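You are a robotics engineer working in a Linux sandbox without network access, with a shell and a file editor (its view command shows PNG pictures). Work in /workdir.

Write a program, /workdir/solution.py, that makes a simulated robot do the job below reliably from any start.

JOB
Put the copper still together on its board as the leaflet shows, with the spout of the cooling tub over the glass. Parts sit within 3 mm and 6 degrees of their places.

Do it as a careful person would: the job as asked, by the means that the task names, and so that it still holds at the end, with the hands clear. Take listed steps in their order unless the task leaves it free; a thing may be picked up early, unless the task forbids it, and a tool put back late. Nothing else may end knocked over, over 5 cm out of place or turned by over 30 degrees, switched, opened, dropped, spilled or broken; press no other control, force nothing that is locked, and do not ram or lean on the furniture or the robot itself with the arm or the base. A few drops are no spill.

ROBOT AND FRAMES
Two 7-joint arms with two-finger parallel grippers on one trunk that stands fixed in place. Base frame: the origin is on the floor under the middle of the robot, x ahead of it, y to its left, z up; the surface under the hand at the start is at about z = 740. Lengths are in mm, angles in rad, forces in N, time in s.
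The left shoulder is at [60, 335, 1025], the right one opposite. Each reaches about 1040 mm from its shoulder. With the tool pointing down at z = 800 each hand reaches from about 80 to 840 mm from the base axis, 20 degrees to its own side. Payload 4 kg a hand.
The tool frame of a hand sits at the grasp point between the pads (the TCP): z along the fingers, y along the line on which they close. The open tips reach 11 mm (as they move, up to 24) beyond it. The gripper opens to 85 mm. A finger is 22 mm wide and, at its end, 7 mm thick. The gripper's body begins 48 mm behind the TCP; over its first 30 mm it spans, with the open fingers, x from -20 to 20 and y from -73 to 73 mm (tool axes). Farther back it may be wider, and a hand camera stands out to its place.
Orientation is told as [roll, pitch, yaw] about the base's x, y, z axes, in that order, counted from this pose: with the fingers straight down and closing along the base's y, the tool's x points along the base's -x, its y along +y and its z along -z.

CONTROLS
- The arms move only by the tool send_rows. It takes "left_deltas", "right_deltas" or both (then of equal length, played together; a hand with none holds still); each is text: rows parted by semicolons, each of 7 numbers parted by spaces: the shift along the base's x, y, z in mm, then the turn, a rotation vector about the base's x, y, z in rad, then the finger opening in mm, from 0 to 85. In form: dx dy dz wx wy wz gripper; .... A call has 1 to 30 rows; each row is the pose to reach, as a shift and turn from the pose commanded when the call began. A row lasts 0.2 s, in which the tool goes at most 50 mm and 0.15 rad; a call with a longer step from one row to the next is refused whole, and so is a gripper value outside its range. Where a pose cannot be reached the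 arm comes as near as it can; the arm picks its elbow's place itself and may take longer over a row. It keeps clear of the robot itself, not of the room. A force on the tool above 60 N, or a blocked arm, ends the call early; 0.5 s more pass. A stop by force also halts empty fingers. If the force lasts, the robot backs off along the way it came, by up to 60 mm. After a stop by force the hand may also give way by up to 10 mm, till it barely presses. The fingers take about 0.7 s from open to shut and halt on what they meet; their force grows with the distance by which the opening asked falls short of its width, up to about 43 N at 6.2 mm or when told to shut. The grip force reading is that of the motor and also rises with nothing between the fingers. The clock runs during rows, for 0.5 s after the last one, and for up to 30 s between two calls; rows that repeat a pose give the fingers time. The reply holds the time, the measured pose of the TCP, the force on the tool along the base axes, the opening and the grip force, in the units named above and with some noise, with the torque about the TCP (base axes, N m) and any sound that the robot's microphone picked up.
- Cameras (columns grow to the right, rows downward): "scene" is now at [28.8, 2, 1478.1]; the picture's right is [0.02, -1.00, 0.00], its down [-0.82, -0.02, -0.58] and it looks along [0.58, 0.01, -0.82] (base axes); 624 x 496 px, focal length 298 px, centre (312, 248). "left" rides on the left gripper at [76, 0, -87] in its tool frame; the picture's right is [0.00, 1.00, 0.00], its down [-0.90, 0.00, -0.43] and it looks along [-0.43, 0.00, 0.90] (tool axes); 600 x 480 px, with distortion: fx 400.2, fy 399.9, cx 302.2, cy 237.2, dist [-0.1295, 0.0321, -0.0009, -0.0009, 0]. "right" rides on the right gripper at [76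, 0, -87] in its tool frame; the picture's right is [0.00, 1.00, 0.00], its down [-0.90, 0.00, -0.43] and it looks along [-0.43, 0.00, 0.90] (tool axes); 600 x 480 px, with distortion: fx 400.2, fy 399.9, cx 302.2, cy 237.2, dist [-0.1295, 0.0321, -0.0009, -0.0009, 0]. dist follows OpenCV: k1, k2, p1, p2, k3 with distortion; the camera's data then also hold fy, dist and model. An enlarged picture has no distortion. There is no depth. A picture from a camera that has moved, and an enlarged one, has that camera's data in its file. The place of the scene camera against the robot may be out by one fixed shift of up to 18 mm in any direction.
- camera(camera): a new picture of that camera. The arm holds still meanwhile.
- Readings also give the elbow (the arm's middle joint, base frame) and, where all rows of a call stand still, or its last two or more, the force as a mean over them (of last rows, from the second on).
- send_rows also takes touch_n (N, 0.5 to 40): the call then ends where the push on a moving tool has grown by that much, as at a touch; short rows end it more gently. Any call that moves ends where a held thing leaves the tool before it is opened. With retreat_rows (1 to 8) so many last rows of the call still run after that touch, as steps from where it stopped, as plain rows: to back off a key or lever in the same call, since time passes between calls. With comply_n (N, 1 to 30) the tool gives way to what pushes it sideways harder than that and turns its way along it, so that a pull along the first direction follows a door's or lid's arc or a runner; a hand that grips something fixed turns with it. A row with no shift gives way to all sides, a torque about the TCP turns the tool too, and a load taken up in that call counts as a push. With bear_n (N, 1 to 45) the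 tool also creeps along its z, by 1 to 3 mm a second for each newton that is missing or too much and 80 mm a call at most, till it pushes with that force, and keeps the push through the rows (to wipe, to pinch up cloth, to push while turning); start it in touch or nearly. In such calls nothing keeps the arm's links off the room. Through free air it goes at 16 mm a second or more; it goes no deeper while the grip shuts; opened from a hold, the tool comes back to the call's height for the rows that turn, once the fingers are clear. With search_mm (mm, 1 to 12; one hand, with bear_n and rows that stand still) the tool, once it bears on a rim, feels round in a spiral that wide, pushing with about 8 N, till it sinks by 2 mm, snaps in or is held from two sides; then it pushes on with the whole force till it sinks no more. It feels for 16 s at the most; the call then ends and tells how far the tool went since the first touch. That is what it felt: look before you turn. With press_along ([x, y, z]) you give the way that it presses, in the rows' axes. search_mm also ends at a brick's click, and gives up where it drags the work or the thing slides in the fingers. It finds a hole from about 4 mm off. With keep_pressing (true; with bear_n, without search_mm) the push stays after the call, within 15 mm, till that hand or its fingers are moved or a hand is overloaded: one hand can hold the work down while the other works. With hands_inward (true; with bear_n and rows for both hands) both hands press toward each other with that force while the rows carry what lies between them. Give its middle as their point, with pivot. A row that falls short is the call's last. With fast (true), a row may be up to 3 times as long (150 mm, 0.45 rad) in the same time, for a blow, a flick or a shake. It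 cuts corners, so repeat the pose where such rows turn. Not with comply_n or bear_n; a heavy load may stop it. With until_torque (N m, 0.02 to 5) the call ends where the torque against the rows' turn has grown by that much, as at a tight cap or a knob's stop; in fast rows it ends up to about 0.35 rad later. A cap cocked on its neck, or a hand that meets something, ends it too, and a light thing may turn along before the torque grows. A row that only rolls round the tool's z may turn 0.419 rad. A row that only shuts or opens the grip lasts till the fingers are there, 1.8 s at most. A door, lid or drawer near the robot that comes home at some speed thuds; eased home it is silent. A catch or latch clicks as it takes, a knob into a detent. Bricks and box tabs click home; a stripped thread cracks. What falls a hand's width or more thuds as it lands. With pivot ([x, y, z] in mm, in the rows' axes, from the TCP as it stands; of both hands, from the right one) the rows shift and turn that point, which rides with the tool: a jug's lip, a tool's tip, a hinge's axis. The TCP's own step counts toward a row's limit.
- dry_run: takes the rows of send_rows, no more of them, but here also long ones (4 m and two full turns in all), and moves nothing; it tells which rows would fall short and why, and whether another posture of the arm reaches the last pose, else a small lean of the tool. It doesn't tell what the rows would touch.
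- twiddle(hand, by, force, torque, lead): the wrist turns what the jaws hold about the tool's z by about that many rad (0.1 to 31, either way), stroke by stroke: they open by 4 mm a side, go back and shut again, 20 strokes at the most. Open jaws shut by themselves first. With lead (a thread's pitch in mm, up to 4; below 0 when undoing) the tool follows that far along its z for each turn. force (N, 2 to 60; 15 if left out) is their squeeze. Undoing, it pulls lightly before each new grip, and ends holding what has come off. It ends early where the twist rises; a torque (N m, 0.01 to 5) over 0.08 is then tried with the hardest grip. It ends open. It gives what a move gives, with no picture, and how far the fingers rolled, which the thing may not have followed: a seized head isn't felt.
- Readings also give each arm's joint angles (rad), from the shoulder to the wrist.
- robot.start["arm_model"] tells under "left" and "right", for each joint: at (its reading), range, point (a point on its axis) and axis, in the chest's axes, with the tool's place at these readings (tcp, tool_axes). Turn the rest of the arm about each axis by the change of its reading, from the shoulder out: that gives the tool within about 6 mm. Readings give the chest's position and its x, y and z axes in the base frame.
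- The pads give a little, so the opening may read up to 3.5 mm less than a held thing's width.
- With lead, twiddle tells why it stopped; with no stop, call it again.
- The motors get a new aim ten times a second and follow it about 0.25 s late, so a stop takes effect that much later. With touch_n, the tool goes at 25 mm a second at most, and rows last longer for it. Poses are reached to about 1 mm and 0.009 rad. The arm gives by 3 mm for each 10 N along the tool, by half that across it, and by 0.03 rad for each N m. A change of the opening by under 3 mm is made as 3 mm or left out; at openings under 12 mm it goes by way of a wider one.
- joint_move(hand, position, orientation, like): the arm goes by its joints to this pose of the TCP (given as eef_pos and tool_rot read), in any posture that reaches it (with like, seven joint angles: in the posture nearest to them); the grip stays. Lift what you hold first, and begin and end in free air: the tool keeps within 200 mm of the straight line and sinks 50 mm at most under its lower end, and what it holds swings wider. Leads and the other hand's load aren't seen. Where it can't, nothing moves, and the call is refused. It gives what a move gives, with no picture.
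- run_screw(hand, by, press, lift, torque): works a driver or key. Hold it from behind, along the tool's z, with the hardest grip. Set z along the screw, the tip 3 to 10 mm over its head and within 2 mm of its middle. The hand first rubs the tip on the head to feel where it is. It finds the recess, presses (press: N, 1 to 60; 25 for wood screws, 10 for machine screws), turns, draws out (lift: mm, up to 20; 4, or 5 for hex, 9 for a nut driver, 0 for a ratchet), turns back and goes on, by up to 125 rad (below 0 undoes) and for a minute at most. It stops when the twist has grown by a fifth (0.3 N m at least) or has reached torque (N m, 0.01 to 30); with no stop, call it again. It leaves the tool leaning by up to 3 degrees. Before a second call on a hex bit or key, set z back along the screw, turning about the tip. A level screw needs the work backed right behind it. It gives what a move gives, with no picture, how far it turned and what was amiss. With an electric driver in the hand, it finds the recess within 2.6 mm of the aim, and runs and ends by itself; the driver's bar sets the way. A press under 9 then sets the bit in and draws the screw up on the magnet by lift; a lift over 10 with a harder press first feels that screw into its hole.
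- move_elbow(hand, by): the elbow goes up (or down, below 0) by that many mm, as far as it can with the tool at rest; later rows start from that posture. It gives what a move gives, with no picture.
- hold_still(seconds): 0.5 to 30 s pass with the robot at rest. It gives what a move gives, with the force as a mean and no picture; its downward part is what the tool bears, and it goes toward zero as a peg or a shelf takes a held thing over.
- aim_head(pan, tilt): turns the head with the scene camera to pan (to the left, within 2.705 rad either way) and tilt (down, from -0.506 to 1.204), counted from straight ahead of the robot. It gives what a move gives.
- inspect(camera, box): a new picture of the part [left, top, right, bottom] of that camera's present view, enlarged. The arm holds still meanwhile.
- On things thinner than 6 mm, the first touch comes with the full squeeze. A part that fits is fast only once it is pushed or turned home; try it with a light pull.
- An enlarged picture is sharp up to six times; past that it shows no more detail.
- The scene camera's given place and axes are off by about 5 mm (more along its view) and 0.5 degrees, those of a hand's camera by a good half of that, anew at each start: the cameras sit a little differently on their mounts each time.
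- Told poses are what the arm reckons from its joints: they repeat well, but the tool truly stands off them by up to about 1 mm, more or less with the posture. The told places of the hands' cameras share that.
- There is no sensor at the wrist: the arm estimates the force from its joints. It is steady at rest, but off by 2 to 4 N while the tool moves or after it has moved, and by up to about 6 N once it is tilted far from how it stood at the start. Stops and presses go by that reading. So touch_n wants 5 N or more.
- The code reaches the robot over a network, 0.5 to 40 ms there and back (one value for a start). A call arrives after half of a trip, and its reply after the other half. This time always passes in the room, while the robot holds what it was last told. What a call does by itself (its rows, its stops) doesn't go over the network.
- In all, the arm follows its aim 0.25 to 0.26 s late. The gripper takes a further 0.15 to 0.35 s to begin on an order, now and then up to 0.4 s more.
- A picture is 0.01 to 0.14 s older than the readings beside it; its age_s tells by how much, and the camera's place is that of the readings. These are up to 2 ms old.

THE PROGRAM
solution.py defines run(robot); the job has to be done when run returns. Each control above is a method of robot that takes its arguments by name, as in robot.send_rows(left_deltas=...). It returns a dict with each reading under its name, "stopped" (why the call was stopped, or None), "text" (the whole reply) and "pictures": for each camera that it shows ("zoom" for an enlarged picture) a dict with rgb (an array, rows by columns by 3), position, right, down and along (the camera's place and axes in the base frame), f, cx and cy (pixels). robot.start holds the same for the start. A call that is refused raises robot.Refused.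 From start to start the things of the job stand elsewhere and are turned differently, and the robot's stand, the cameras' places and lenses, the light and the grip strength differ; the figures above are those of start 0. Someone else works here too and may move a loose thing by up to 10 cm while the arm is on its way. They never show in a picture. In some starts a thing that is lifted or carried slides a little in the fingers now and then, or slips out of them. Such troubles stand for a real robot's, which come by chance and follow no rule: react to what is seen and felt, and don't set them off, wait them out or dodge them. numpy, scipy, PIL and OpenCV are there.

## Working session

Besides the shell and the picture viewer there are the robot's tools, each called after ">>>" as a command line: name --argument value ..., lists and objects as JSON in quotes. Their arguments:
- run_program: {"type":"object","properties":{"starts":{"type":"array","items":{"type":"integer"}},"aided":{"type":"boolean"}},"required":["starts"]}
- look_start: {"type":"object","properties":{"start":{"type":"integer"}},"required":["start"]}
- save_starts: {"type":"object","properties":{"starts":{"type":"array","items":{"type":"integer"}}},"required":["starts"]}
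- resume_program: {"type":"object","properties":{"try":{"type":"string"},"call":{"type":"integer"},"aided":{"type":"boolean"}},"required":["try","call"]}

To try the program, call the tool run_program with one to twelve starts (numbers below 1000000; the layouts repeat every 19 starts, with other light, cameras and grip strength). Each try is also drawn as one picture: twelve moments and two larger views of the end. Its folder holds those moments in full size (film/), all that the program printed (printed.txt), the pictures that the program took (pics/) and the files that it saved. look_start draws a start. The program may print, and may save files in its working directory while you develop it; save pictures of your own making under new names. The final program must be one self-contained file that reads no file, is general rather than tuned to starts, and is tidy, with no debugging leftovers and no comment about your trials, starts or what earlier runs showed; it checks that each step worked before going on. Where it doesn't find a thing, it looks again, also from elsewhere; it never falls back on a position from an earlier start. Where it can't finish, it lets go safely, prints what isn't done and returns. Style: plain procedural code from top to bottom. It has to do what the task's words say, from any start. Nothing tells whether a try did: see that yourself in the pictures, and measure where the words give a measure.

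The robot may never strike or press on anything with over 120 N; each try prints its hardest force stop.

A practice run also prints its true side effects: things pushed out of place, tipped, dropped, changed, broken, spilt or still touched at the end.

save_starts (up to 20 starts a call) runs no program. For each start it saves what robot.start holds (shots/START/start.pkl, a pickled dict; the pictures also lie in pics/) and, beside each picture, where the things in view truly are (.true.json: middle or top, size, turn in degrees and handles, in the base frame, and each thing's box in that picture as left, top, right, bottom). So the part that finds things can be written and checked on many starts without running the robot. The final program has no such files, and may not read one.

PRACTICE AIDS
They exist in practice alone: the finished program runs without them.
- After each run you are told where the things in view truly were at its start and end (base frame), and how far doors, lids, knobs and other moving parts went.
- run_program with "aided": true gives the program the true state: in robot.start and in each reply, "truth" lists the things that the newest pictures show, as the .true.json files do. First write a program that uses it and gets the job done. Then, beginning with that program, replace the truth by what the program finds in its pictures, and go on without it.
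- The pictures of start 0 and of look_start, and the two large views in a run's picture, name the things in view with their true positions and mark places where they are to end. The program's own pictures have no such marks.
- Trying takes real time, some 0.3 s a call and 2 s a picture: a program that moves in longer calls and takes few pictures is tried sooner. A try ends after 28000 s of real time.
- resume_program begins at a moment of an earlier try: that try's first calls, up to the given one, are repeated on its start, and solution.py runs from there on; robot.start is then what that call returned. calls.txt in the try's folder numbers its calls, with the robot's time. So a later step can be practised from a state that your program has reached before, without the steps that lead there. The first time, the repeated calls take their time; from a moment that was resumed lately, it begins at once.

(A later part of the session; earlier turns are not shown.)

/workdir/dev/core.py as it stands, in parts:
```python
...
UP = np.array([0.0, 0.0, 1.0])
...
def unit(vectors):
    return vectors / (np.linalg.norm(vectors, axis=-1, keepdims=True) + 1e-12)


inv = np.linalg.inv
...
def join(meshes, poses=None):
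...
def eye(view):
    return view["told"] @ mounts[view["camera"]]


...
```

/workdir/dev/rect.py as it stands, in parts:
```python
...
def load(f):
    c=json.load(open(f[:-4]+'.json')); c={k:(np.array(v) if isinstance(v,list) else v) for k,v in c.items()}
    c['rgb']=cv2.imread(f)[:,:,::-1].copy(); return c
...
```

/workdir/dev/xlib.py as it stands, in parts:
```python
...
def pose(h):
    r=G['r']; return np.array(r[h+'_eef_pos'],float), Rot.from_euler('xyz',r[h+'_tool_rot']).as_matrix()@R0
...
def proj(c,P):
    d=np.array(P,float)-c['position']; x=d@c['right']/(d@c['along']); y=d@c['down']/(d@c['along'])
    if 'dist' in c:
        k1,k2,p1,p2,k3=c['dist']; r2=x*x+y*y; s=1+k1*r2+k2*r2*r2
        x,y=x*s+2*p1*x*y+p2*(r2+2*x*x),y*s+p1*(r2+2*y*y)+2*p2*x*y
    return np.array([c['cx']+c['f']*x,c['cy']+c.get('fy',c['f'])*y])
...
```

View /workdir/pics/a.png

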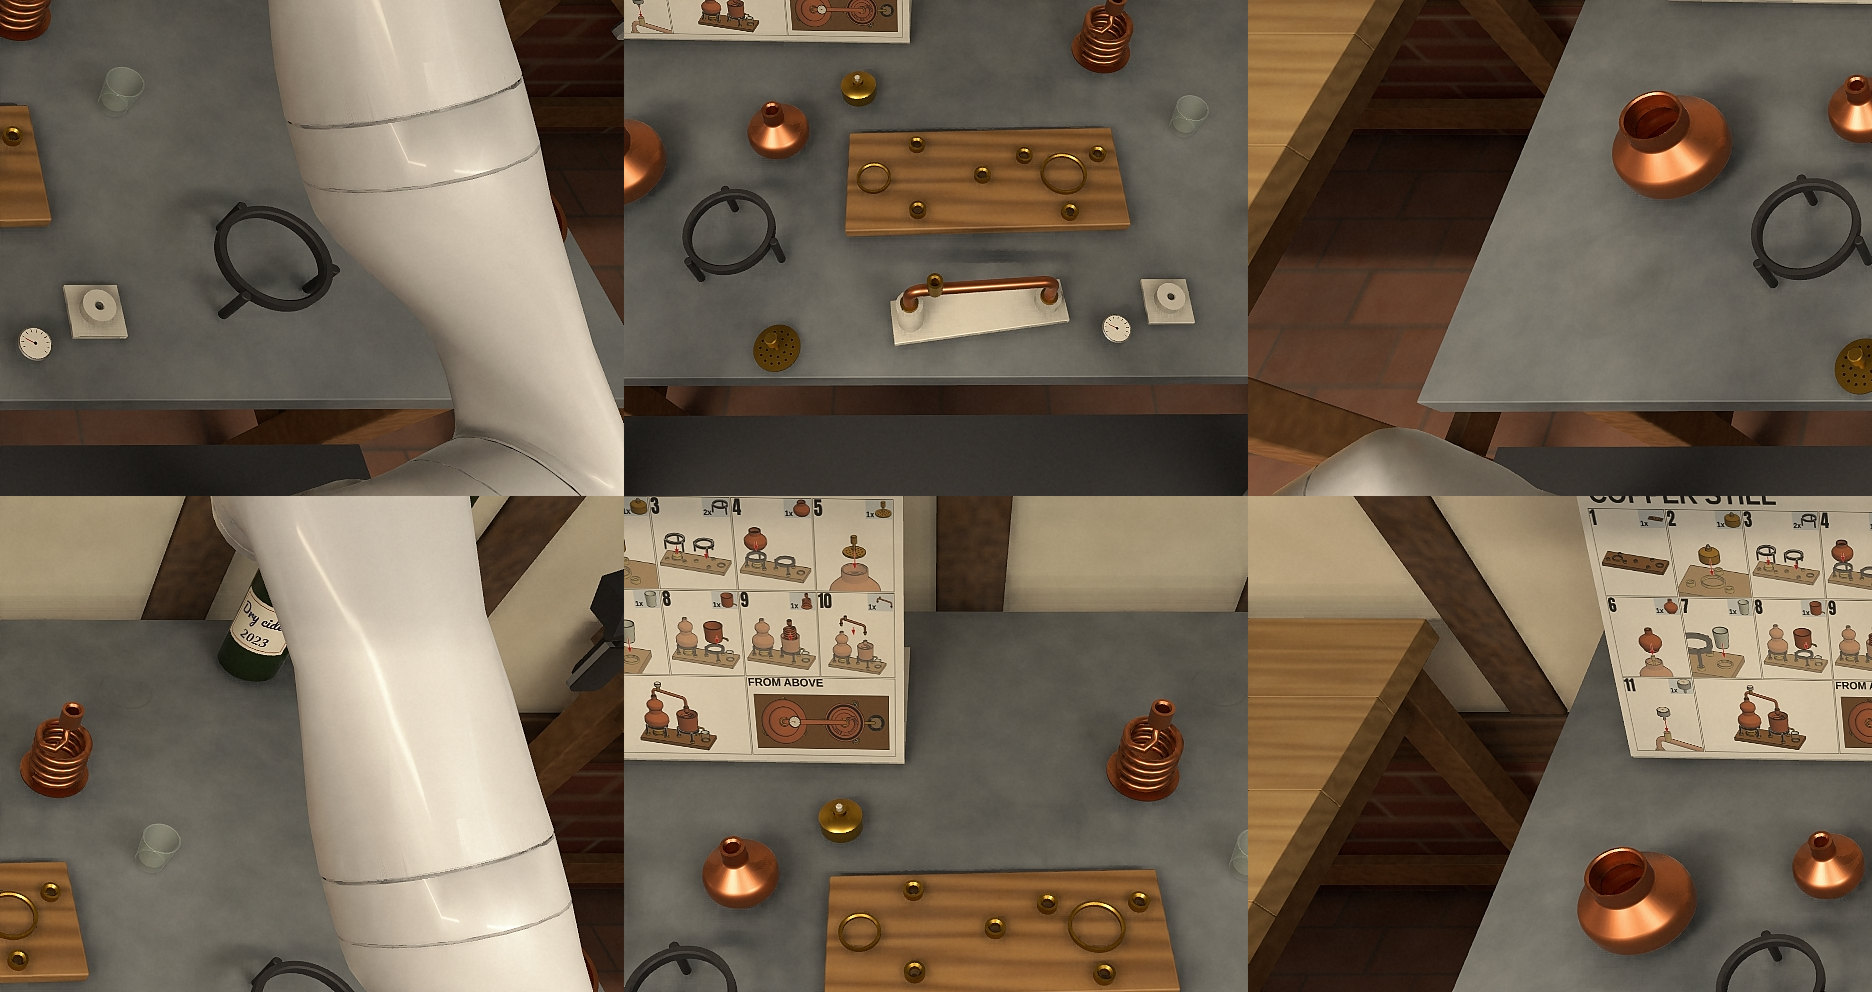

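View /workdir/pics/b.png

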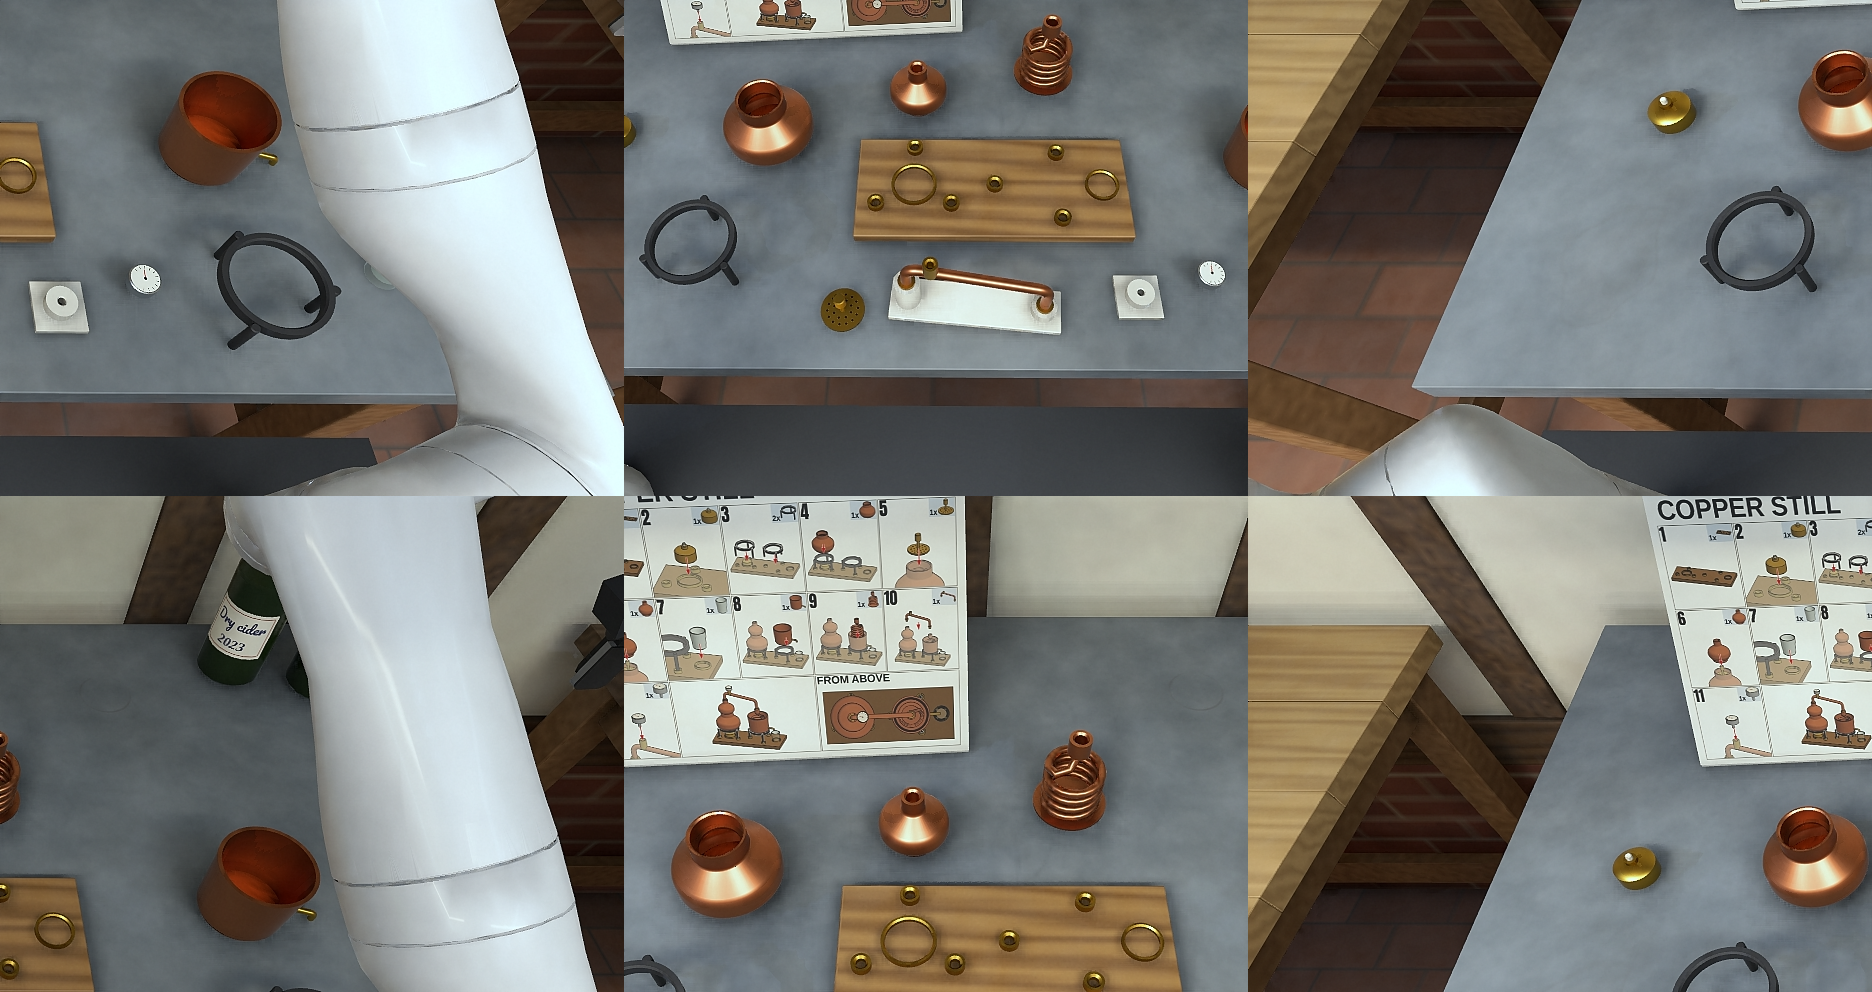

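```bash
cd /workdir; df -h . /tmp; du -sh runs/*; ls runs/010_start14 runs/010_start14/pics; cat runs/010_start14/calls.txt | cut -c1-200; grep -h -i leaflet -r runs/*/printed.txt shots/*/pics/*.true.json | cut -c1-50 | head -3; python3 -c "
import json,glob
for s in range(19):
    seen={}
    for f in glob.glob(f'shots/{s}/pics/*.true.json'):
        for t in json.load(open(f))['things']:
            if 'leaf' in t['name'] or 'bottle' in t['name']: seen[str(t['centre'])]=(t['name'][:7],t['centre'],t['size'],t['yaw'])
    print(s,[ (v[0],[int(a) for a in v[1]],v[3]) for v in seen.values()])
"; cat runs/010_start14/pics/*003*.json | head -c 900
```

```text
Filesystem      Size  Used Avail Use% Mounted on
/dev/vda        252G  1.7G   80G   3% /
/dev/vda        252G  1.7G   80G   3% /
11M	runs/002_start8
1.1M	runs/003_start15
5.3M	runs/004_start8
28M	runs/005_start3
13M	runs/006_start12
9.4M	runs/007_start12
20M	runs/008_start8
88M	runs/009_start11
14M	runs/010_start14
14M	runs/010_start6
runs/010_start14:
calls.txt
film
film.png
pics
printed.txt
solution.py
views.pkl

runs/010_start14/pics:
000_left.json
000_left.png
000_right.json
000_right.png
000_scene.json
000_scene.png
012_scene.json
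012_scene.png
013_zoom.json
013_zoom.png
014_zoom.json
014_zoom.png
015_zoom.json
015_zoom.png
016_zoom.json
016_zoom.png
017_zoom.json
017_zoom.png
018_zoom.json
018_zoom.png
1 1.3 s send_rows
2 4.4 s send_rows
3 7.1 s send_rows
4 7.9 s move_elbow
5 8.9 s send_rows
6 12.0 s send_rows
7 12.7 s send_rows
8 13.5 s move_elbow
9 14.7 s aim_head
10 14.8 s camera
11 14.8 s inspect
12 14.8 s inspect
13 14.9 s inspect
14 14.9 s inspect
15 15.0 s inspect
16 15.1 s inspect
{"time_s": 0.0, "things": [{"name": "still board",
{"time_s": 0.0, "things": [{"name": "still board",
{"time_s": 0.0, "things": [{"name": "still board",
0 [('cider b', [900, -530, 890], -129.0), ('cider b', [930, -420, 890], -133.0)]
1 []
2 [('leaflet', [695, 343, 873], -90.0), ('cider b', [830, -470, 890], -133.0)]
3 [('leaflet', [827, 191, 873], -96.0)]
4 [('cider b', [880, -420, 890], -133.0), ('cider b', [850, -530, 890], -129.0)]
5 [('leaflet', [826, 339, 873], -96.0), ('cider b', [880, -320, 890], -133.0)]
6 [('cider b', [830, -470, 890], -133.0), ('cider b', [800, -580, 890], -129.0), ('leaflet', [761, 197, 873], -86.0)]
7 [('leaflet', [750, 276, 873], -94.0)]
8 [('cider b', [850, -530, 890], -129.0), ('cider b', [880, -420, 890], -133.0)]
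9 [('cider b', [830, -470, 890], -133.0), ('cider b', [800, -580, 890], -129.0)]
10 [('cider b', [880, -320, 890], -133.0), ('leaflet', [800, 420, 873], -87.0)]
11 [('leaflet', [753, 263, 873], -91.0), ('cider b', [830, -470, 890], -133.0)]
12 [('leaflet', [865, 278, 873], -86.0)]
13 [('cider b', [830, -370, 890], -133.0), ('cider b', [800, -480, 890], -129.0)]
14 [('leaflet', [755, 238, 873], -91.0), ('cider b', [830, -520, 890], -133.0)]
15 [('leaflet', [811, 413, 873], -96.0), ('cider b', [880, -320, 890], -133.0)]
16 [('cider b', [800, -630, 890], -129.0), ('cider b', [830, -520, 890], -133.0)]
17 [('leaflet', [660, 515, 873], -86.0)]
18 []cat: 'runs/010_start14/pics/*003*.json': No such file or directory
```

```bash
cd /workdir; cat > dev/motion0.py <<'E'
from core import *
DOWN = np.diag([-1.0, 1.0, -1.0])
SIDES = {"left": 1, "right": -1}
UPPER_ARM, FOREARM, WRIST = 420.8, 314.3, 309.5
state = {}
LOG=[]
def note(reply):
    state.update(reply)
    return reply

def hand_poses(positions, angles):
    positions, angles = np.broadcast_arrays(np.asarray(positions, float), np.asarray(angles, float))
    poses = np.zeros(positions.shape[:-1] + (4, 4))
    poses[..., :3, :3] = (Rotation.from_euler("xyz", angles.reshape(-1, 3)).as_matrix() @ DOWN).reshape(angles.shape + (3,))
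    poses[..., :3, 3] = positions
    poses[..., 3, 3] = 1
    return poses

def tool(hand):
    return hand_poses(state[hand + "_eef_pos"], state[hand + "_tool_rot"])

def angles_of(pose):
    return Rotation.from_matrix(pose[:3, :3] @ DOWN).as_euler("xyz")

def shoulder(hand):
    return np.array(state["chest position"]) + [60, 335 * SIDES[hand], 0]

def posture(hand, poses, swivel=0.3):
    camera, fingers = poses[..., :3, 0], poses[..., :3, 2]
    wrist = poses[..., :3, 3] - WRIST * fingers
    span = np.linalg.norm(wrist - shoulder(hand), axis=-1, keepdims=True)
    way = (wrist - shoulder(hand)) / span
    along = np.clip((UPPER_ARM ** 2 - FOREARM ** 2 + span ** 2) / (2 * span), 0, UPPER_ARM)
    side = unit(np.cross(UP, way))
    out = np.cos(swivel) * np.cross(way, side) + np.sin(swivel) * SIDES[hand] * side
    elbow = shoulder(hand) + along * way + np.sqrt(UPPER_ARM ** 2 - along ** 2) * out
    back = unit(elbow - wrist)
    bend = np.arccos(np.clip(-np.sum(back * fingers, -1), -1, 1))
    roll = np.arctan2(np.sum(np.cross(back, camera) * fingers, -1), -np.sum(back * camera, -1))
    return elbow, wrist, span[..., 0], bend, roll

def swivel_of(hand):
    p=tool(hand); wrist=p[:3,3]-WRIST*p[:3,2]; way=unit(wrist-shoulder(hand)); side=unit(np.cross(UP,way)); e=np.array(state[hand+'_elbow'])-shoulder(hand)
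    return np.arctan2(e@side*SIDES[hand], e@np.cross(way,side))

def sweep_to(hand, start, goal, roll):
    a, b = angles_of(start), angles_of(goal)
    share = np.linspace(0, 1, 61)[:, None]
    ends = np.array([p[:3, 3] - WRIST * p[:3, 2] - shoulder(hand) for p in (start, goal)])
    radius, bearing = np.hypot(ends[:, 0], ends[:, 1]), np.arctan2(ends[:, 1], ends[:, 0])
    best=None
    for turns in (0, -1, 1):
        angles = a + share * (b - a + [0, 0, 2 * np.pi * turns])
        poses = hand_poses(start[:3, 3] + share * (goal[:3, 3] - start[:3, 3]), angles)
        wrist = poses[:, :2, 3] - WRIST * poses[:, :2, 2] - shoulder(hand)[:2]
        least = np.minimum(radius[0] + share * (radius[1] - radius[0]), 400)
        far = np.linalg.norm(wrist, axis=1, keepdims=True)
        poses[:, :2, 3] += wrist / far * (np.clip(far, least, max(radius.max(), 640)) - far)
        rolls = np.unwrap(posture(hand, poses)[4])
        rolls += 2 * np.pi * np.round((roll - rolls[0]) / (2 * np.pi))
        if best is None or abs(rolls[-1]) < abs(best[1][-1]): best = poses, rolls
    return best

def rows_text(origin, poses, grip):
    turns = Rotation.from_matrix(poses[:, :3, :3] @ origin[:3, :3].T).as_rotvec()
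    rows = np.c_[poses[:, :3, 3] - origin[:3, 3], turns, np.broadcast_to(grip, len(poses))]
    return ";".join(" ".join("%.4f" % v for v in row) for row in rows)

def paced(poses, step):
    turns = Rotation.from_matrix(poses[:, :3, :3])
    effort = np.r_[0, np.cumsum(np.maximum(np.linalg.norm(np.diff(poses[:, :3, 3], axis=0), axis=1) / step,
                                           (turns[1:] * turns[:-1].inv()).magnitude() / 0.13) + 1e-6)]
    from scipy.spatial.transform import Slerp
    marks = np.linspace(0, effort[-1], int(np.ceil(effort[-1])) + 1)[1:]
    out = np.tile(np.eye(4), (len(marks), 1, 1))
    out[:, :3, :3] = Slerp(effort, turns)(marks).as_matrix()
    out[:, :3, 3] = np.stack([np.interp(marks, effort, poses[:, k, 3]) for k in range(3)], 1)
    return out

def follow(robot, hand, poses, step=40, **options):
    rows = paced(np.concatenate([tool(hand)[None], poses]), step)
    for part in np.array_split(rows, np.ceil(len(rows) / 22)):
        reply = note(robot.send_rows(**{hand + "_deltas": rows_text(tool(hand), part, 85)}, **options))
        off = inv(part[-1]) @ tool(hand)
        LOG.append((hand,part[-1],dict((k,v) for k,v in reply.items() if k not in('truth','pictures'))))
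        if reply["stopped"] or np.linalg.norm(off[:3, 3]) > 5 or Rotation.from_matrix(off[:3, :3]).magnitude() > 0.05:
            return False
    return True

def go(robot,hand,goal):
    poses,rolls=sweep_to(hand,tool(hand),goal,state[hand+'_joint angles'][6]*-SIDES[hand])
    return follow(robot,hand,poses)
E
python3 - <<'E'
import sys,pickle; sys.path.insert(0,'/workdir/dev')
from motion0 import *
for s in range(19):
    note(pickle.load(open(f'/workdir/shots/{s}/start.pkl','rb')))
    print(s,*[ '%s sw %.2f q6 %.2f/%.2f q7 %.2f/%.2f |'%(h,swivel_of(h),state[h+'_joint angles'][5],posture(h,tool(h),swivel_of(h))[3],state[h+'_joint angles'][6],posture(h,tool(h),swivel_of(h))[4]) for h in SIDES], state['chest position'])
E
```

```text
0 left sw 0.39 q6 1.40/1.41 q7 2.48/-2.45 | right sw -0.54 q6 1.42/1.41 q7 -2.65/-2.67 | [-0.1, 0.2, 1024.8]
1 left sw 0.35 q6 1.28/1.29 q7 2.63/-2.60 | right sw 0.56 q6 1.30/1.31 q7 2.53/2.51 | [0.1, -0.0, 1024.8]
2 left sw 0.20 q6 1.40/1.40 q7 2.47/-2.44 | right sw 0.64 q6 1.41/1.42 q7 2.62/2.60 | [0.0, 0.1, 1024.8]
3 left sw 0.30 q6 1.36/1.37 q7 2.66/-2.63 | right sw 0.46 q6 1.46/1.47 q7 2.55/2.52 | [-0.1, -0.0, 1024.8]
4 left sw 0.17 q6 1.42/1.42 q7 2.55/-2.53 | right sw 0.77 q6 1.39/1.40 q7 2.58/2.56 | [0.2, -0.0, 1024.7]
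5 left sw 0.31 q6 1.24/1.24 q7 2.66/-2.64 | right sw 0.61 q6 1.35/1.36 q7 2.44/2.41 | [-0.0, 0.1, 1024.6]
6 left sw 0.22 q6 1.34/1.34 q7 2.45/-2.43 | right sw -0.76 q6 1.47/1.46 q7 -2.45/-2.47 | [-0.0, -0.0, 1024.8]
7 left sw 0.19 q6 1.28/1.29 q7 2.39/-2.37 | right sw -0.59 q6 1.56/1.56 q7 -2.52/-2.55 | [0.2, -0.2, 1024.8]
8 left sw 0.20 q6 1.32/1.32 q7 2.23/-2.21 | right sw -0.50 q6 1.38/1.38 q7 -2.56/-2.58 | [-0.0, 0.1, 1024.7]
9 left sw 0.18 q6 1.32/1.33 q7 2.27/-2.25 | right sw -0.44 q6 1.41/1.40 q7 -2.67/-2.69 | [-0.0, -0.1, 1024.8]
10 left sw 0.16 q6 1.46/1.46 q7 2.86/-2.84 | right sw 0.36 q6 1.38/1.38 q7 2.46/2.43 | [-0.1, 0.0, 1024.7]
11 left sw 0.44 q6 1.43/1.44 q7 2.46/-2.44 | right sw 0.56 q6 1.36/1.37 q7 2.51/2.49 | [-0.1, 0.1, 1024.8]
12 left sw 0.35 q6 1.27/1.28 q7 2.57/-2.54 | right sw 0.81 q6 1.49/1.50 q7 2.38/2.35 | [-0.1, -0.1, 1024.8]
13 left sw 0.21 q6 1.39/1.39 q7 2.61/-2.58 | right sw 0.46 q6 1.37/1.37 q7 2.50/2.48 | [0.1, -0.1, 1024.7]
14 left sw 0.20 q6 1.41/1.42 q7 2.44/-2.42 | right sw -0.40 q6 1.40/1.40 q7 -2.67/-2.69 | [0.1, 0.1, 1024.9]
15 left sw 0.38 q6 1.22/1.23 q7 2.59/-2.56 | right sw 0.69 q6 1.46/1.47 q7 2.44/2.42 | [0.1, -0.1, 1024.7]
16 left sw 0.08 q6 1.23/1.23 q7 2.23/-2.21 | right sw -0.32 q6 1.35/1.34 q7 -2.44/-2.46 | [0.3, 0.0, 1024.8]
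17 left sw 0.15 q6 1.39/1.39 q7 2.97/-2.95 | right sw 0.29 q6 1.37/1.38 q7 2.42/2.40 | [0.0, 0.1, 1024.8]
18 left sw 0.20 q6 1.47/1.47 q7 2.50/-2.48 | right sw 0.79 q6 1.60/1.61 q7 2.52/2.51 | [0.1, 0.1, 1024.7]
```

```bash
cd /workdir; cat > solution.py <<'E'
import sys; sys.path.insert(0,'/workdir/dev')
import pickle
from motion0 import *
from xlib import proj
def run(robot):
    note(robot.start); out=[]
    for h,s in SIDES.items():
        p=tool(h); p[2,3]=1095; follow(robot,h,p[None])
        ok=go(robot,h,hand_poses([230,s*700,1095],[0,0,s*3.4]))
        print(ok,state[h+'_joint angles'],round(swivel_of(h),2))
    robot.aim_head(pan=0,tilt=0.98)
    r=robot.camera(camera='scene'); c=r['pictures']['scene']; out.append(c); T=r['truth']
    for x0,x1 in ((170,540),(440,960)):
        for y0,y1 in ((-730,-200),(-280,280),(200,730)):
            u=np.array([proj(c,[x,y,z]) for x in (x0,x1) for y in (y0,y1) for z in (740,840)])
            b=np.r_[np.clip(u.min(0),0,[624,496]),np.clip(u.max(0),0,[624,496])].round().astype(int).tolist()
            z=robot.inspect(camera='scene',box=b); out.append(z['pictures']['zoom'])
    pickle.dump((out,T),open('views.pkl','wb'))
    rng=np.random.default_rng(int(state['left_eef_pos'][0]*1000+c['f']*10))
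    for h,s in SIDES.items():
        n=0
        while n<7:
            g=hand_poses([rng.uniform(200,750),s*rng.uniform(-250,600),rng.uniform(900,1060)],[0,rng.choice([0,0,rng.uniform(-.5,.5)]),rng.uniform(-3.14,3.14)])
            e,w,sp,b,ro=posture(h,g)
            if not(265<sp<715 and 0.25<b<1.95 and abs(ro)<2.5): continue
            P,rolls=sweep_to(h,tool(h),g,state[h+'_joint angles'][6]*-s)
            if any(p[0,3]>520 and p[2,3]<1040 and not -230<p[1,3]<-130 for p in P): continue
            n+=1; ok=follow(robot,h,P)
            if not ok: print('FAIL',h,g[:3,3].round(),angles_of(g).round(2),state['text'][-300:].replace('\n','|'))
        p=tool(h); p[2,3]=1095; follow(robot,h,p[None]); go(robot,h,hand_poses([230,s*700,1095],[0,0,s*3.4]))
    pickle.dump(LOG,open('log.pkl','wb'))
E
```

```text
(no output)
```

>>> run_program --starts '[0,1,2,6]' --aided true

```text
start 0: the program ran to its end; ended at 93 s after 36 calls; force stops 0; side effects: none; picture: runs/011_start0/film.png
truly, at the start (base frame, mm): still board middle [496.0, 104.0, 753.0], turned -93.0 degrees; spirit burner middle [401.0, 508.0, 758.0], turned 161.0 degrees; iron tripod middle [491.0, 380.0, 767.0], turned -53.0 degrees; iron tripod middle [381.0, -397.0, 767.0], turned 60.0 degrees; copper boiler middle [660.0, 401.0, 783.0], turned -79.0 degrees; brass sieve middle [666.0, 172.0, 759.0], turned -4.0 degrees; onion head middle [686.0, 52.0, 777.0], turned 86.0 degrees; tasting glass middle [473.0, -140.0, 762.0], turned 116.0 degrees; cooling tub middle [733.0, -125.0, 781.0], turned 87.0 degrees; copper coil middle [542.0, -287.0, 792.0], turned -63.0 degrees; swan neck middle [377.0, -1.0, 799.0], turned -89.0 degrees; dial thermometer middle [354.0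, 219.0, 754.0], turned 68.0 degrees; pipe rest middle [377.0, -1.0, 768.0], turned -89.0 degrees; thermometer rest middle [380.0, -160.0, 749.0], turned -90.0 degrees; cider bottle middle [900.0, -530.0, 890.0], turned -129.0 degrees; cider bottle middle [930.0, -420.0, 890.0], turned -133.0 degrees
truly, at the end (base frame, mm): still board middle [496.0, 104.0, 753.0], turned -93.0 degrees; spirit burner middle [401.0, 508.0, 758.0], turned 161.0 degrees; iron tripod middle [491.0, 380.0, 767.0], turned -53.0 degrees; iron tripod middle [381.0, -397.0, 767.0], turned 60.0 degrees; copper boiler middle [660.0, 401.0, 783.0], turned -79.0 degrees; brass sieve middle [666.0, 172.0, 759.0], turned -4.0 degrees; onion head middle [686.0, 52.0, 777.0], turned 86.0 degrees; tasting glass middle [473.0, -140.0, 762.0], turned 116.0 degrees; cooling tub middle [733.0, -125.0, 781.0], turned 87.0 degrees; copper coil middle [542.0, -287.0, 792.0], turned -63.0 degrees; swan neck middle [377.0, -1.0, 799.0], turned -89.0 degrees; dial thermometer middle [354.0, 219.0, 754.0], turned 68.0 degrees
True [-0.904, 0.222, 0.316, 1.454, -0.072, 1.475, 0.967] -0.08
True [-0.681, 0.234, 0.611, 1.47, -0.141, 1.473, 1.026] -0.17

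start 1: the program ran to its end; ended at 85 s after 35 calls; force stops 0; side effects: none; picture: runs/011_start1/film.png
truly, at the start (base frame, mm): still board middle [709.0, 58.0, 753.0], turned 92.0 degrees; spirit burner middle [502.0, 404.0, 758.0], turned 123.0 degrees; iron tripod middle [443.0, 261.0, 767.0], turned 173.0 degrees; iron tripod middle [466.0, -272.0, 767.0], turned 21.0 degrees; copper boiler middle [646.0, 509.0, 783.0], turned -99.0 degrees; brass sieve middle [572.0, 35.0, 759.0], turned -4.0 degrees; onion head middle [559.0, 214.0, 777.0], turned -10.0 degrees; tasting glass middle [765.0, -262.0, 762.0], turned -154.0 degrees; cooling tub middle [649.0, -427.0, 781.0], turned -41.0 degrees; copper coil middle [558.0, -101.0, 792.0], turned 86.0 degrees; swan neck middle [433.0, 57.0, 799.0], turned -84.0 degrees; dial thermometer middle [367.0, -40.0, 754.0], turned -87.0 degrees; thermometer rest middle [430.0, -110.0, 749.0], turned -90.0 degrees; pipe rest middle [433.0, 57.0, 768.0], turned -84.0 degrees
truly, at the end (base frame, mm): still board middle [709.0, 58.0, 753.0], turned 92.0 degrees; spirit burner middle [502.0, 404.0, 758.0], turned 123.0 degrees; iron tripod middle [443.0, 261.0, 767.0], turned 173.0 degrees; iron tripod middle [466.0, -272.0, 767.0], turned 21.0 degrees; copper boiler middle [646.0, 509.0, 783.0], turned -99.0 degrees; brass sieve middle [572.0, 35.0, 759.0], turned -4.0 degrees; onion head middle [559.0, 214.0, 777.0], turned -10.0 degrees; tasting glass middle [765.0, -262.0, 762.0], turned -154.0 degrees; cooling tub middle [649.0, -427.0, 781.0], turned -41.0 degrees; copper coil middle [558.0, -101.0, 792.0], turned 86.0 degrees; swan neck middle [433.0, 57.0, 799.0], turned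 -84.0 degrees; dial thermometer middle [367.0, -40.0, 754.0], turned -87.0 degrees
True [-0.979, 0.229, 0.216, 1.442, -0.049, 1.482, 0.937] -0.05
True [-1.23, 0.234, -0.117, 1.436, 0.028, 1.482, 0.852] 0.05

start 2: the program ran to its end; ended at 99 s after 39 calls; force stops 0; side effects: none; picture: runs/011_start2/film.png
truly, at the start (base frame, mm): still board middle [398.0, -42.0, 753.0], turned -88.0 degrees; spirit burner middle [253.0, 379.0, 758.0], turned 116.0 degrees; iron tripod middle [332.0, 236.0, 767.0], turned 157.0 degrees; iron tripod middle [290.0, -399.0, 767.0], turned -97.0 degrees; copper boiler middle [470.0, 412.0, 783.0], turned 129.0 degrees; brass sieve middle [254.0, 93.0, 759.0], turned 17.0 degrees; onion head middle [509.0, 238.0, 777.0], turned 14.0 degrees; tasting glass middle [607.0, -363.0, 762.0], turned -131.0 degrees; cooling tub middle [468.0, -327.0, 781.0], turned 11.0 degrees; copper coil middle [603.0, -81.0, 792.0], turned 121.0 degrees; swan neck middle [256.0, -74.0, 799.0], turned -90.0 degrees; dial thermometer middle [393.0, -558.0, 754.0], turned 51.0 degrees; thermometer rest middle [280.0, -210.0, 749.0], turned -90.0 degrees; pipe rest middle [256.0, -74.0, 768.0], turned -90.0 degrees; leaflet middle [695.0, 343.0, 873.0], turned -90.0 degrees; cider bottle middle [830.0, -470.0, 890.0], turned -133.0 degrees
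truly, at the end (base frame, mm): still board middle [398.0, -42.0, 753.0], turned -88.0 degrees; spirit burner middle [253.0, 379.0, 758.0], turned 116.0 degrees; iron tripod middle [332.0, 236.0, 767.0], turned 157.0 degrees; iron tripod middle [290.0, -399.0, 767.0], turned -97.0 degrees; copper boiler middle [470.0, 412.0, 783.0], turned 129.0 degrees; brass sieve middle [254.0, 93.0, 759.0], turned 17.0 degrees; onion head middle [509.0, 238.0, 777.0], turned 14.0 degrees; tasting glass middle [607.0, -363.0, 762.0], turned -131.0 degrees; cooling tub middle [468.0, -327.0, 781.0], turned 11.0 degrees; copper coil middle [603.0, -81.0, 792.0], turned 121.0 degrees; swan neck middle [256.0, -74.0, 799.0], turned -90.0 degrees; dial thermometer middle [393.0, -558.0, 754.0], turned 51.0 degrees
True [-0.721, 0.236, 0.553, 1.461, -0.122, 1.478, 1.018] -0.16
True [-1.398, 0.25, -0.339, 1.428, 0.082, 1.484, 0.803] 0.13

start 6: the program ran to its end; ended at 87 s after 35 calls; force stops 0; side effects: none; picture: runs/011_start6/film.png
truly, at the start (base frame, mm): still board middle [415.0, -51.0, 753.0], turned -90.0 degrees; spirit burner middle [496.0, 435.0, 758.0], turned -151.0 degrees; iron tripod middle [324.0, 286.0, 767.0], turned -125.0 degrees; iron tripod middle [283.0, -396.0, 767.0], turned 143.0 degrees; copper boiler middle [496.0, 231.0, 783.0], turned 167.0 degrees; brass sieve middle [264.0, 121.0, 759.0], turned 70.0 degrees; onion head middle [553.0, 42.0, 777.0], turned -90.0 degrees; tasting glass middle [316.0, -533.0, 762.0], turned 83.0 degrees; cooling tub middle [451.0, -402.0, 781.0], turned -103.0 degrees; copper coil middle [604.0, -129.0, 792.0], turned 90.0 degrees; swan neck middle [270.0, -27.0, 799.0], turned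 -95.0 degrees; dial thermometer middle [299.0, -289.0, 754.0], turned -170.0 degrees; cider bottle middle [830.0, -470.0, 890.0], turned -133.0 degrees; cider bottle middle [800.0, -580.0, 890.0], turned -129.0 degrees; pipe rest middle [270.0, -27.0, 768.0], turned -95.0 degrees; leaflet middle [761.0, 197.0, 873.0], turned -86.0 degrees
truly, at the end (base frame, mm): still board middle [415.0, -51.0, 753.0], turned -90.0 degrees; spirit burner middle [496.0, 435.0, 758.0], turned -151.0 degrees; iron tripod middle [324.0, 286.0, 767.0], turned -125.0 degrees; iron tripod middle [283.0, -396.0, 767.0], turned 143.0 degrees; copper boiler middle [496.0, 231.0, 783.0], turned 167.0 degrees; brass sieve middle [264.0, 121.0, 759.0], turned 70.0 degrees; onion head middle [553.0, 42.0, 777.0], turned -90.0 degrees; tasting glass middle [316.0, -533.0, 762.0], turned 83.0 degrees; cooling tub middle [451.0, -402.0, 781.0], turned -103.0 degrees; copper coil middle [604.0, -129.0, 792.0], turned 90.0 degrees; swan neck middle [270.0, -27.0, 799.0], turned -95.0 degrees; dial thermometer middle [299.0, -289.0, 754.0], turned -170.0 degrees
True [-0.757, 0.236, 0.511, 1.452, -0.117, 1.485, 1.007] -0.15
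True [-0.574, 0.253, 0.757, 1.466, -0.176, 1.485, 1.073] -0.23
```

```bash
cd /workdir; python3 - <<'E'
import sys,pickle; sys.path.insert(0,'/workdir/dev')
from motion0 import *
for s in (0,1):
    for h,g,r in pickle.load(open(f'runs/011_start{s}/log.pkl','rb'))[4:]:
        note(r); q=state[h+'_joint angles']; p=posture(h,tool(h),0.0)
        print(h[0],g[:3,3].round(),angles_of(g).round(2)[1:],'sw %.2f span %d q6 %.2f/%.2f roll %.2f/%.2f'%(swivel_of(h),p[2],q[5],p[3],-SIDES[h]*q[6],p[4]),np.round(q[:3],1),'err',(tool(h)[:3,3]-g[:3,3]).round(1))
print(r['text'])
E
```

```text
r [ 396. -552. 1095.] [0.  1.5] sw -0.21 span 551 q6 1.49/1.47 roll -0.87/-1.05 [-0.1  0.2  0.7] err [-0.5 -0.7 -0.7]
r [ 230. -700. 1095.] [0.   2.88] sw -0.17 span 551 q6 1.47/1.46 roll 1.03/0.87 [-0.7  0.2  0.6] err [ 0.   0.8 -0.5]
l [ 416.  331. 1037.] [0.39 1.39] sw 0.09 span 492 q6 1.38/1.40 roll -2.07/-2.12 [-0.5  0.3 -0.3] err [-0.8 -0.4  0. ]
l [ 508.  -12. 1001.] [ 0.   -2.13] sw -0.28 span 636 q6 1.44/1.42 roll 1.49/1.67 [0.9 0.7 0.4] err [ 0.4  0.1 -0.1]
l [ 432.  -39. 1027.] [0.  2.1] sw 0.03 span 613 q6 1.41/1.42 roll -0.26/-0.26 [ 0.8  0.5 -0. ] err [ 0.6  0.5 -0.4]
l [ 356.  -66. 1054.] [0.   0.05] sw 0.29 span 603 q6 1.47/1.45 roll -1.98/-2.16 [ 0.6  0.5 -0.5] err [-0.9  0.1  0.6]
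l [ 297. -184. 1024.] [0.   1.82] sw 0.10 span 648 q6 1.48/1.49 roll -0.14/-0.17 [ 1.1  0.6 -0.1] err [ 1.  -0.1 -0.8]
l [ 509.  559. 1020.] [0.34 2.8 ] sw -0.16 span 522 q6 1.11/1.05 roll -1.29/-1.14 [-0.4  0.4  0.4] err [-0.9  0.2  0.3]
l [ 496.  579. 1012.] [ 0.  -2.2] sw -0.44 span 584 q6 1.41/1.34 roll 0.12/0.44 [-0.1  0.6  0.8] err [0.4 0.4 0.7]
l [ 466.   40. 1040.] [0.   1.85] sw -0.05 span 598 q6 1.41/1.41 roll -0.73/-0.67 [0.7 0.5 0.1] err [-0.  -0.7 -0.9]
l [ 466.   39. 1095.] [-0.    1.84] sw -0.05 span 629 q6 1.58/1.58 roll -0.72/-0.67 [0.7 0.5 0.1] err [0.1 0.3 0.8]
l [ 230.  700. 1095.] [ 0.   -2.88] sw -0.30 span 554 q6 1.51/1.48 roll -1.12/-0.88 [-0.5  0.3  0.9] err [ 0.  -0.1 -0.2]
r [ 273. -486.  998.] [-0.48  0.7 ] sw 0.01 span 363 q6 1.20/1.19 roll -1.02/-1.04 [-0.3 -0.   0.9] err [ 0.1 -0.2  0.6]
r [ 501. -224.  972.] [0.   1.17] sw -0.21 span 521 q6 1.16/1.15 roll -2.01/-2.22 [0.6 0.4 0.5] err [ 0.1 -1.2  0.7]
r [ 465. -500.  902.] [0.   0.58] sw -0.32 span 476 q6 0.98/0.92 roll -1.80/-2.15 [0.  0.5 0.6] err [-0.3 -1.3 -0.7]
r [ 403. -131.  967.] [-0.    2.89] sw 0.01 span 471 q6 1.07/1.07 roll -0.78/-0.80 [0.5 0.3 0. ] err [-0.7  1.7 -0.1]
r [ 297.  190. 1030.] [ 0.   -1.23] sw 0.39 span 657 q6 1.55/1.53 roll 0.59/0.77 [ 0.9  0.7 -0.5] err [ 1.  -0.1 -0.3]
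r [212.  -7. 940.] [0.   0.39] sw 0.43 span 425 q6 1.02/0.95 roll 1.95/2.40 [ 0.4  0.4 -1. ] err [-0.6  1.1  0.2]
r [ 417. -153.  929.] [-0.   -1.79] sw 0.17 span 453 q6 0.96/0.95 roll 0.74/0.90 [ 0.2  0.4 -0.4] err [ 0.7 -0.9 -0.2]
r [ 454. -399.  918.] [-0.    2.45] sw -0.07 span 449 q6 0.93/0.93 roll -0.44/-0.54 [-0.   0.4  0.2] err [-0.6 -0.3 -0.1]
r [ 511. -580.  907.] [0.  0.4] sw -0.42 span 548 q6 1.14/1.06 roll -1.87/-2.25 [-0.1  0.7  0.7] err [ 0.5  0.6 -0.3]
r [ 351. -407. 1040.] [0.   0.88] sw 0.01 span 441 q6 1.26/1.26 roll -2.01/-2.02 [ 0.4 -0.   0.6] err [-0.7 -0.1  0.4]
r [ 350. -407. 1095.] [0.   0.88] sw 0.04 span 483 q6 1.44/1.44 roll -2.04/-2.02 [ 0.4 -0.1  0.6] err [ 0.9  1.2 -0.1]
r [ 230. -700. 1095.] [0.   2.88] sw -0.18 span 555 q6 1.49/1.48 roll 1.04/0.88 [-0.7  0.2  0.6] err [-0.4 -1.   0.4]
r [ 422. -506. 1095.] [-0.   -1.76] sw 0.18 span 552 q6 1.48/1.47 roll 1.71/1.82 [-0.9  0.3 -0.5] err [ 0.3 -0.7  0.1]
r [ 230. -700. 1095.] [0.   2.88] sw 0.05 span 554 q6 1.48/1.48 roll 0.85/0.87 [-1.2  0.2 -0.1] err [-0.3  1.4 -0.3]
l [ 431.  229. 1018.] [0.   0.88] sw 0.19 span 490 q6 1.23/1.22 roll -1.82/-1.97 [-0.2  0.3 -0.6] err [-0.5 -0.9  0. ]
l [ 317. -196. 1028.] [0.   2.96] sw 0.12 span 667 q6 1.54/1.55 roll 0.98/0.94 [ 1.1  0.7 -0.1] err [0.5 1.  0. ]
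l [213. 523. 979.] [0.   1.44] sw 0.04 span 357 q6 1.05/1.05 roll -2.57/-2.59 [-0.6 -0.1  0.3] err [-0.3 -0.4 -0.2]
l [346. 529. 969.] [-0.   -2.76] sw -0.06 span 429 q6 1.04/1.04 roll -0.30/-0.21 [-0.4  0.2  0.3] err [0.5 0.1 0.3]
l [467. 527. 958.] [ 0.   -0.68] sw -0.29 span 512 q6 1.14/1.11 roll 1.74/2.02 [-0.   0.5  0.6] err [-0.2  0.   0.1]
l [343. 598. 939.] [ 0.   -2.23] sw -0.10 span 446 q6 0.98/0.97 roll 0.02/0.16 [-0.5  0.3  0.3] err [-0.4  0.1 -0.4]
l [226. 539. 928.] [-0.48  2.92] sw -0.04 span 392 q6 1.15/1.17 roll -0.59/-0.54 [-0.4  0.3  0.1] err [0.5 0.3 0.2]
l [335. 175. 963.] [-0.31  1.03] sw 0.14 span 403 q6 1.10/1.06 roll -1.00/-1.12 [ 0.3  0.2 -0.6] err [-0.3 -0.3 -0.1]
l [249.  34. 996.] [-0.15 -0.74] sw 0.17 span 416 q6 0.97/0.96 roll -2.64/-2.80 [ 0.1  0.2 -1. ] err [ 0.2 -0.1  0.6]
l [ 250.   34. 1095.] [-0.15 -0.74] sw 0.02 span 486 q6 1.28/1.28 roll -2.83/-2.82 [ 0.  0. -1.] err [-0.6  0.  -0.1]
l [ 420.  394. 1095.] [-0.08  1.38] sw 0.08 span 521 q6 1.43/1.42 roll -1.81/-1.85 [-0.5  0.1 -0.4] err [ 0.6 -0.7 -0.7]
l [ 230.  700. 1095.] [ 0.   -2.88] sw -0.03 span 555 q6 1.48/1.48 roll -0.92/-0.88 [-1.   0.2  0.2] err [0.3 0.9 0.3]
r [ 346. -205.  962.] [ 0.   -3.01] sw 0.13 span 399 q6 1.00/0.99 roll -0.43/-0.31 [-0.2  0.2 -0.7] err [-0.5  1.  -0.1]
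r [515. 114. 954.] [ 0.   -2.72] sw 0.51 span 682 q6 1.52/1.48 roll -0.55/-0.35 [ 0.6  0.9 -0.6] err [ 1.  -0.5 -0.3]
r [ 226. -443. 1056.] [0.   1.15] sw 0.06 span 393 q6 1.36/1.36 roll -1.43/-1.40 [-0.4 -0.3  0.1] err [-1.  -0.3  0.5]
r [ 387. -505.  920.] [0.   2.62] sw -0.02 span 421 q6 0.89/0.89 roll 0.01/-0.05 [-0.4  0.3  0.1] err [ 0.6 -0.1 -1.2]
r [ 346. -155.  962.] [0.   1.96] sw 0.02 span 419 q6 1.02/1.02 roll -1.75/-1.75 [ 0.5  0.2 -0.1] err [-0.9  0.3  1.5]
r [ 267. -248.  949.] [-0.25  2.38] sw 0.03 span 345 q6 1.06/1.06 roll -0.77/-0.76 [-0.3  0.1 -0.4] err [0.3 0.1 0.1]
r [ 430. -549.  956.] [ 0.   -2.53] sw 0.19 span 491 q6 1.08/1.07 roll 0.98/1.13 [-0.8  0.4 -0.4] err [ 1.1 -0.7  0.2]
r [ 432. -549. 1095.] [-0.   -2.53] sw 0.17 span 570 q6 1.49/1.48 roll 1.03/1.13 [-0.8  0.3 -0.4] err [-0.5  1.  -0.5]
r [ 230. -700. 1095.] [0.   2.88] sw 0.04 span 554 q6 1.48/1.47 roll 0.86/0.87 [-1.2  0.2 -0.1] err [ 0.8 -0.5  0.1]
time: 84.8
left_eef_pos: [230.6, 700.7, 1095.4]
left_tool_rot: [0.007, -0.002, -2.882]
left_wrist_force: [1.3, -0.2, -0.2]
left_ft_torque: [-0.12, 0.14, -0.06]
left_gripper_width: 85.0
left_gripper_force: 0.0
left_joint angles: [-1.028, 0.23, 0.154, 1.438, -0.038, 1.484, 0.922]
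left_elbow: [105.0, 416.0, 1433.9]
right_eef_pos: [230.8, -700.5, 1095.1]
right_tool_rot: [0.0, -0.003, 2.878]
right_wrist_force: [1.3, -0.8, 0.2]
right_ft_torque: [0.15, 0.41, -0.07]
right_gripper_width: 85.0
right_gripper_force: 0.1
right_joint angles: [-1.192, 0.232, -0.068, 1.435, 0.017, 1.477, 0.86]
right_elbow: [91.0, -421.0, 1434.1]
right joints allow a turn about the tool's z of: [4.014, -2.269]
chest position: [0.1, -0.0, 1024.8]
chest axes: [[1.0, 0.0, 0.0], [0.0, 1.0, 0.0], [0.0, 0.0, 1.0]]
head pan, tilt: [0.002, 0.981]
```

```bash
cd /workdir; python3 - <<'E'
s=open('solution.py').read()
s=s[:s.index("    rng=np.random")].replace("        print(ok,state[h+'_joint angles'],round(swivel_of(h),2))\n","        if not ok: print('park failed')\n")
open('solution.py','w').write(s)
E
```

```text
(no output)
```

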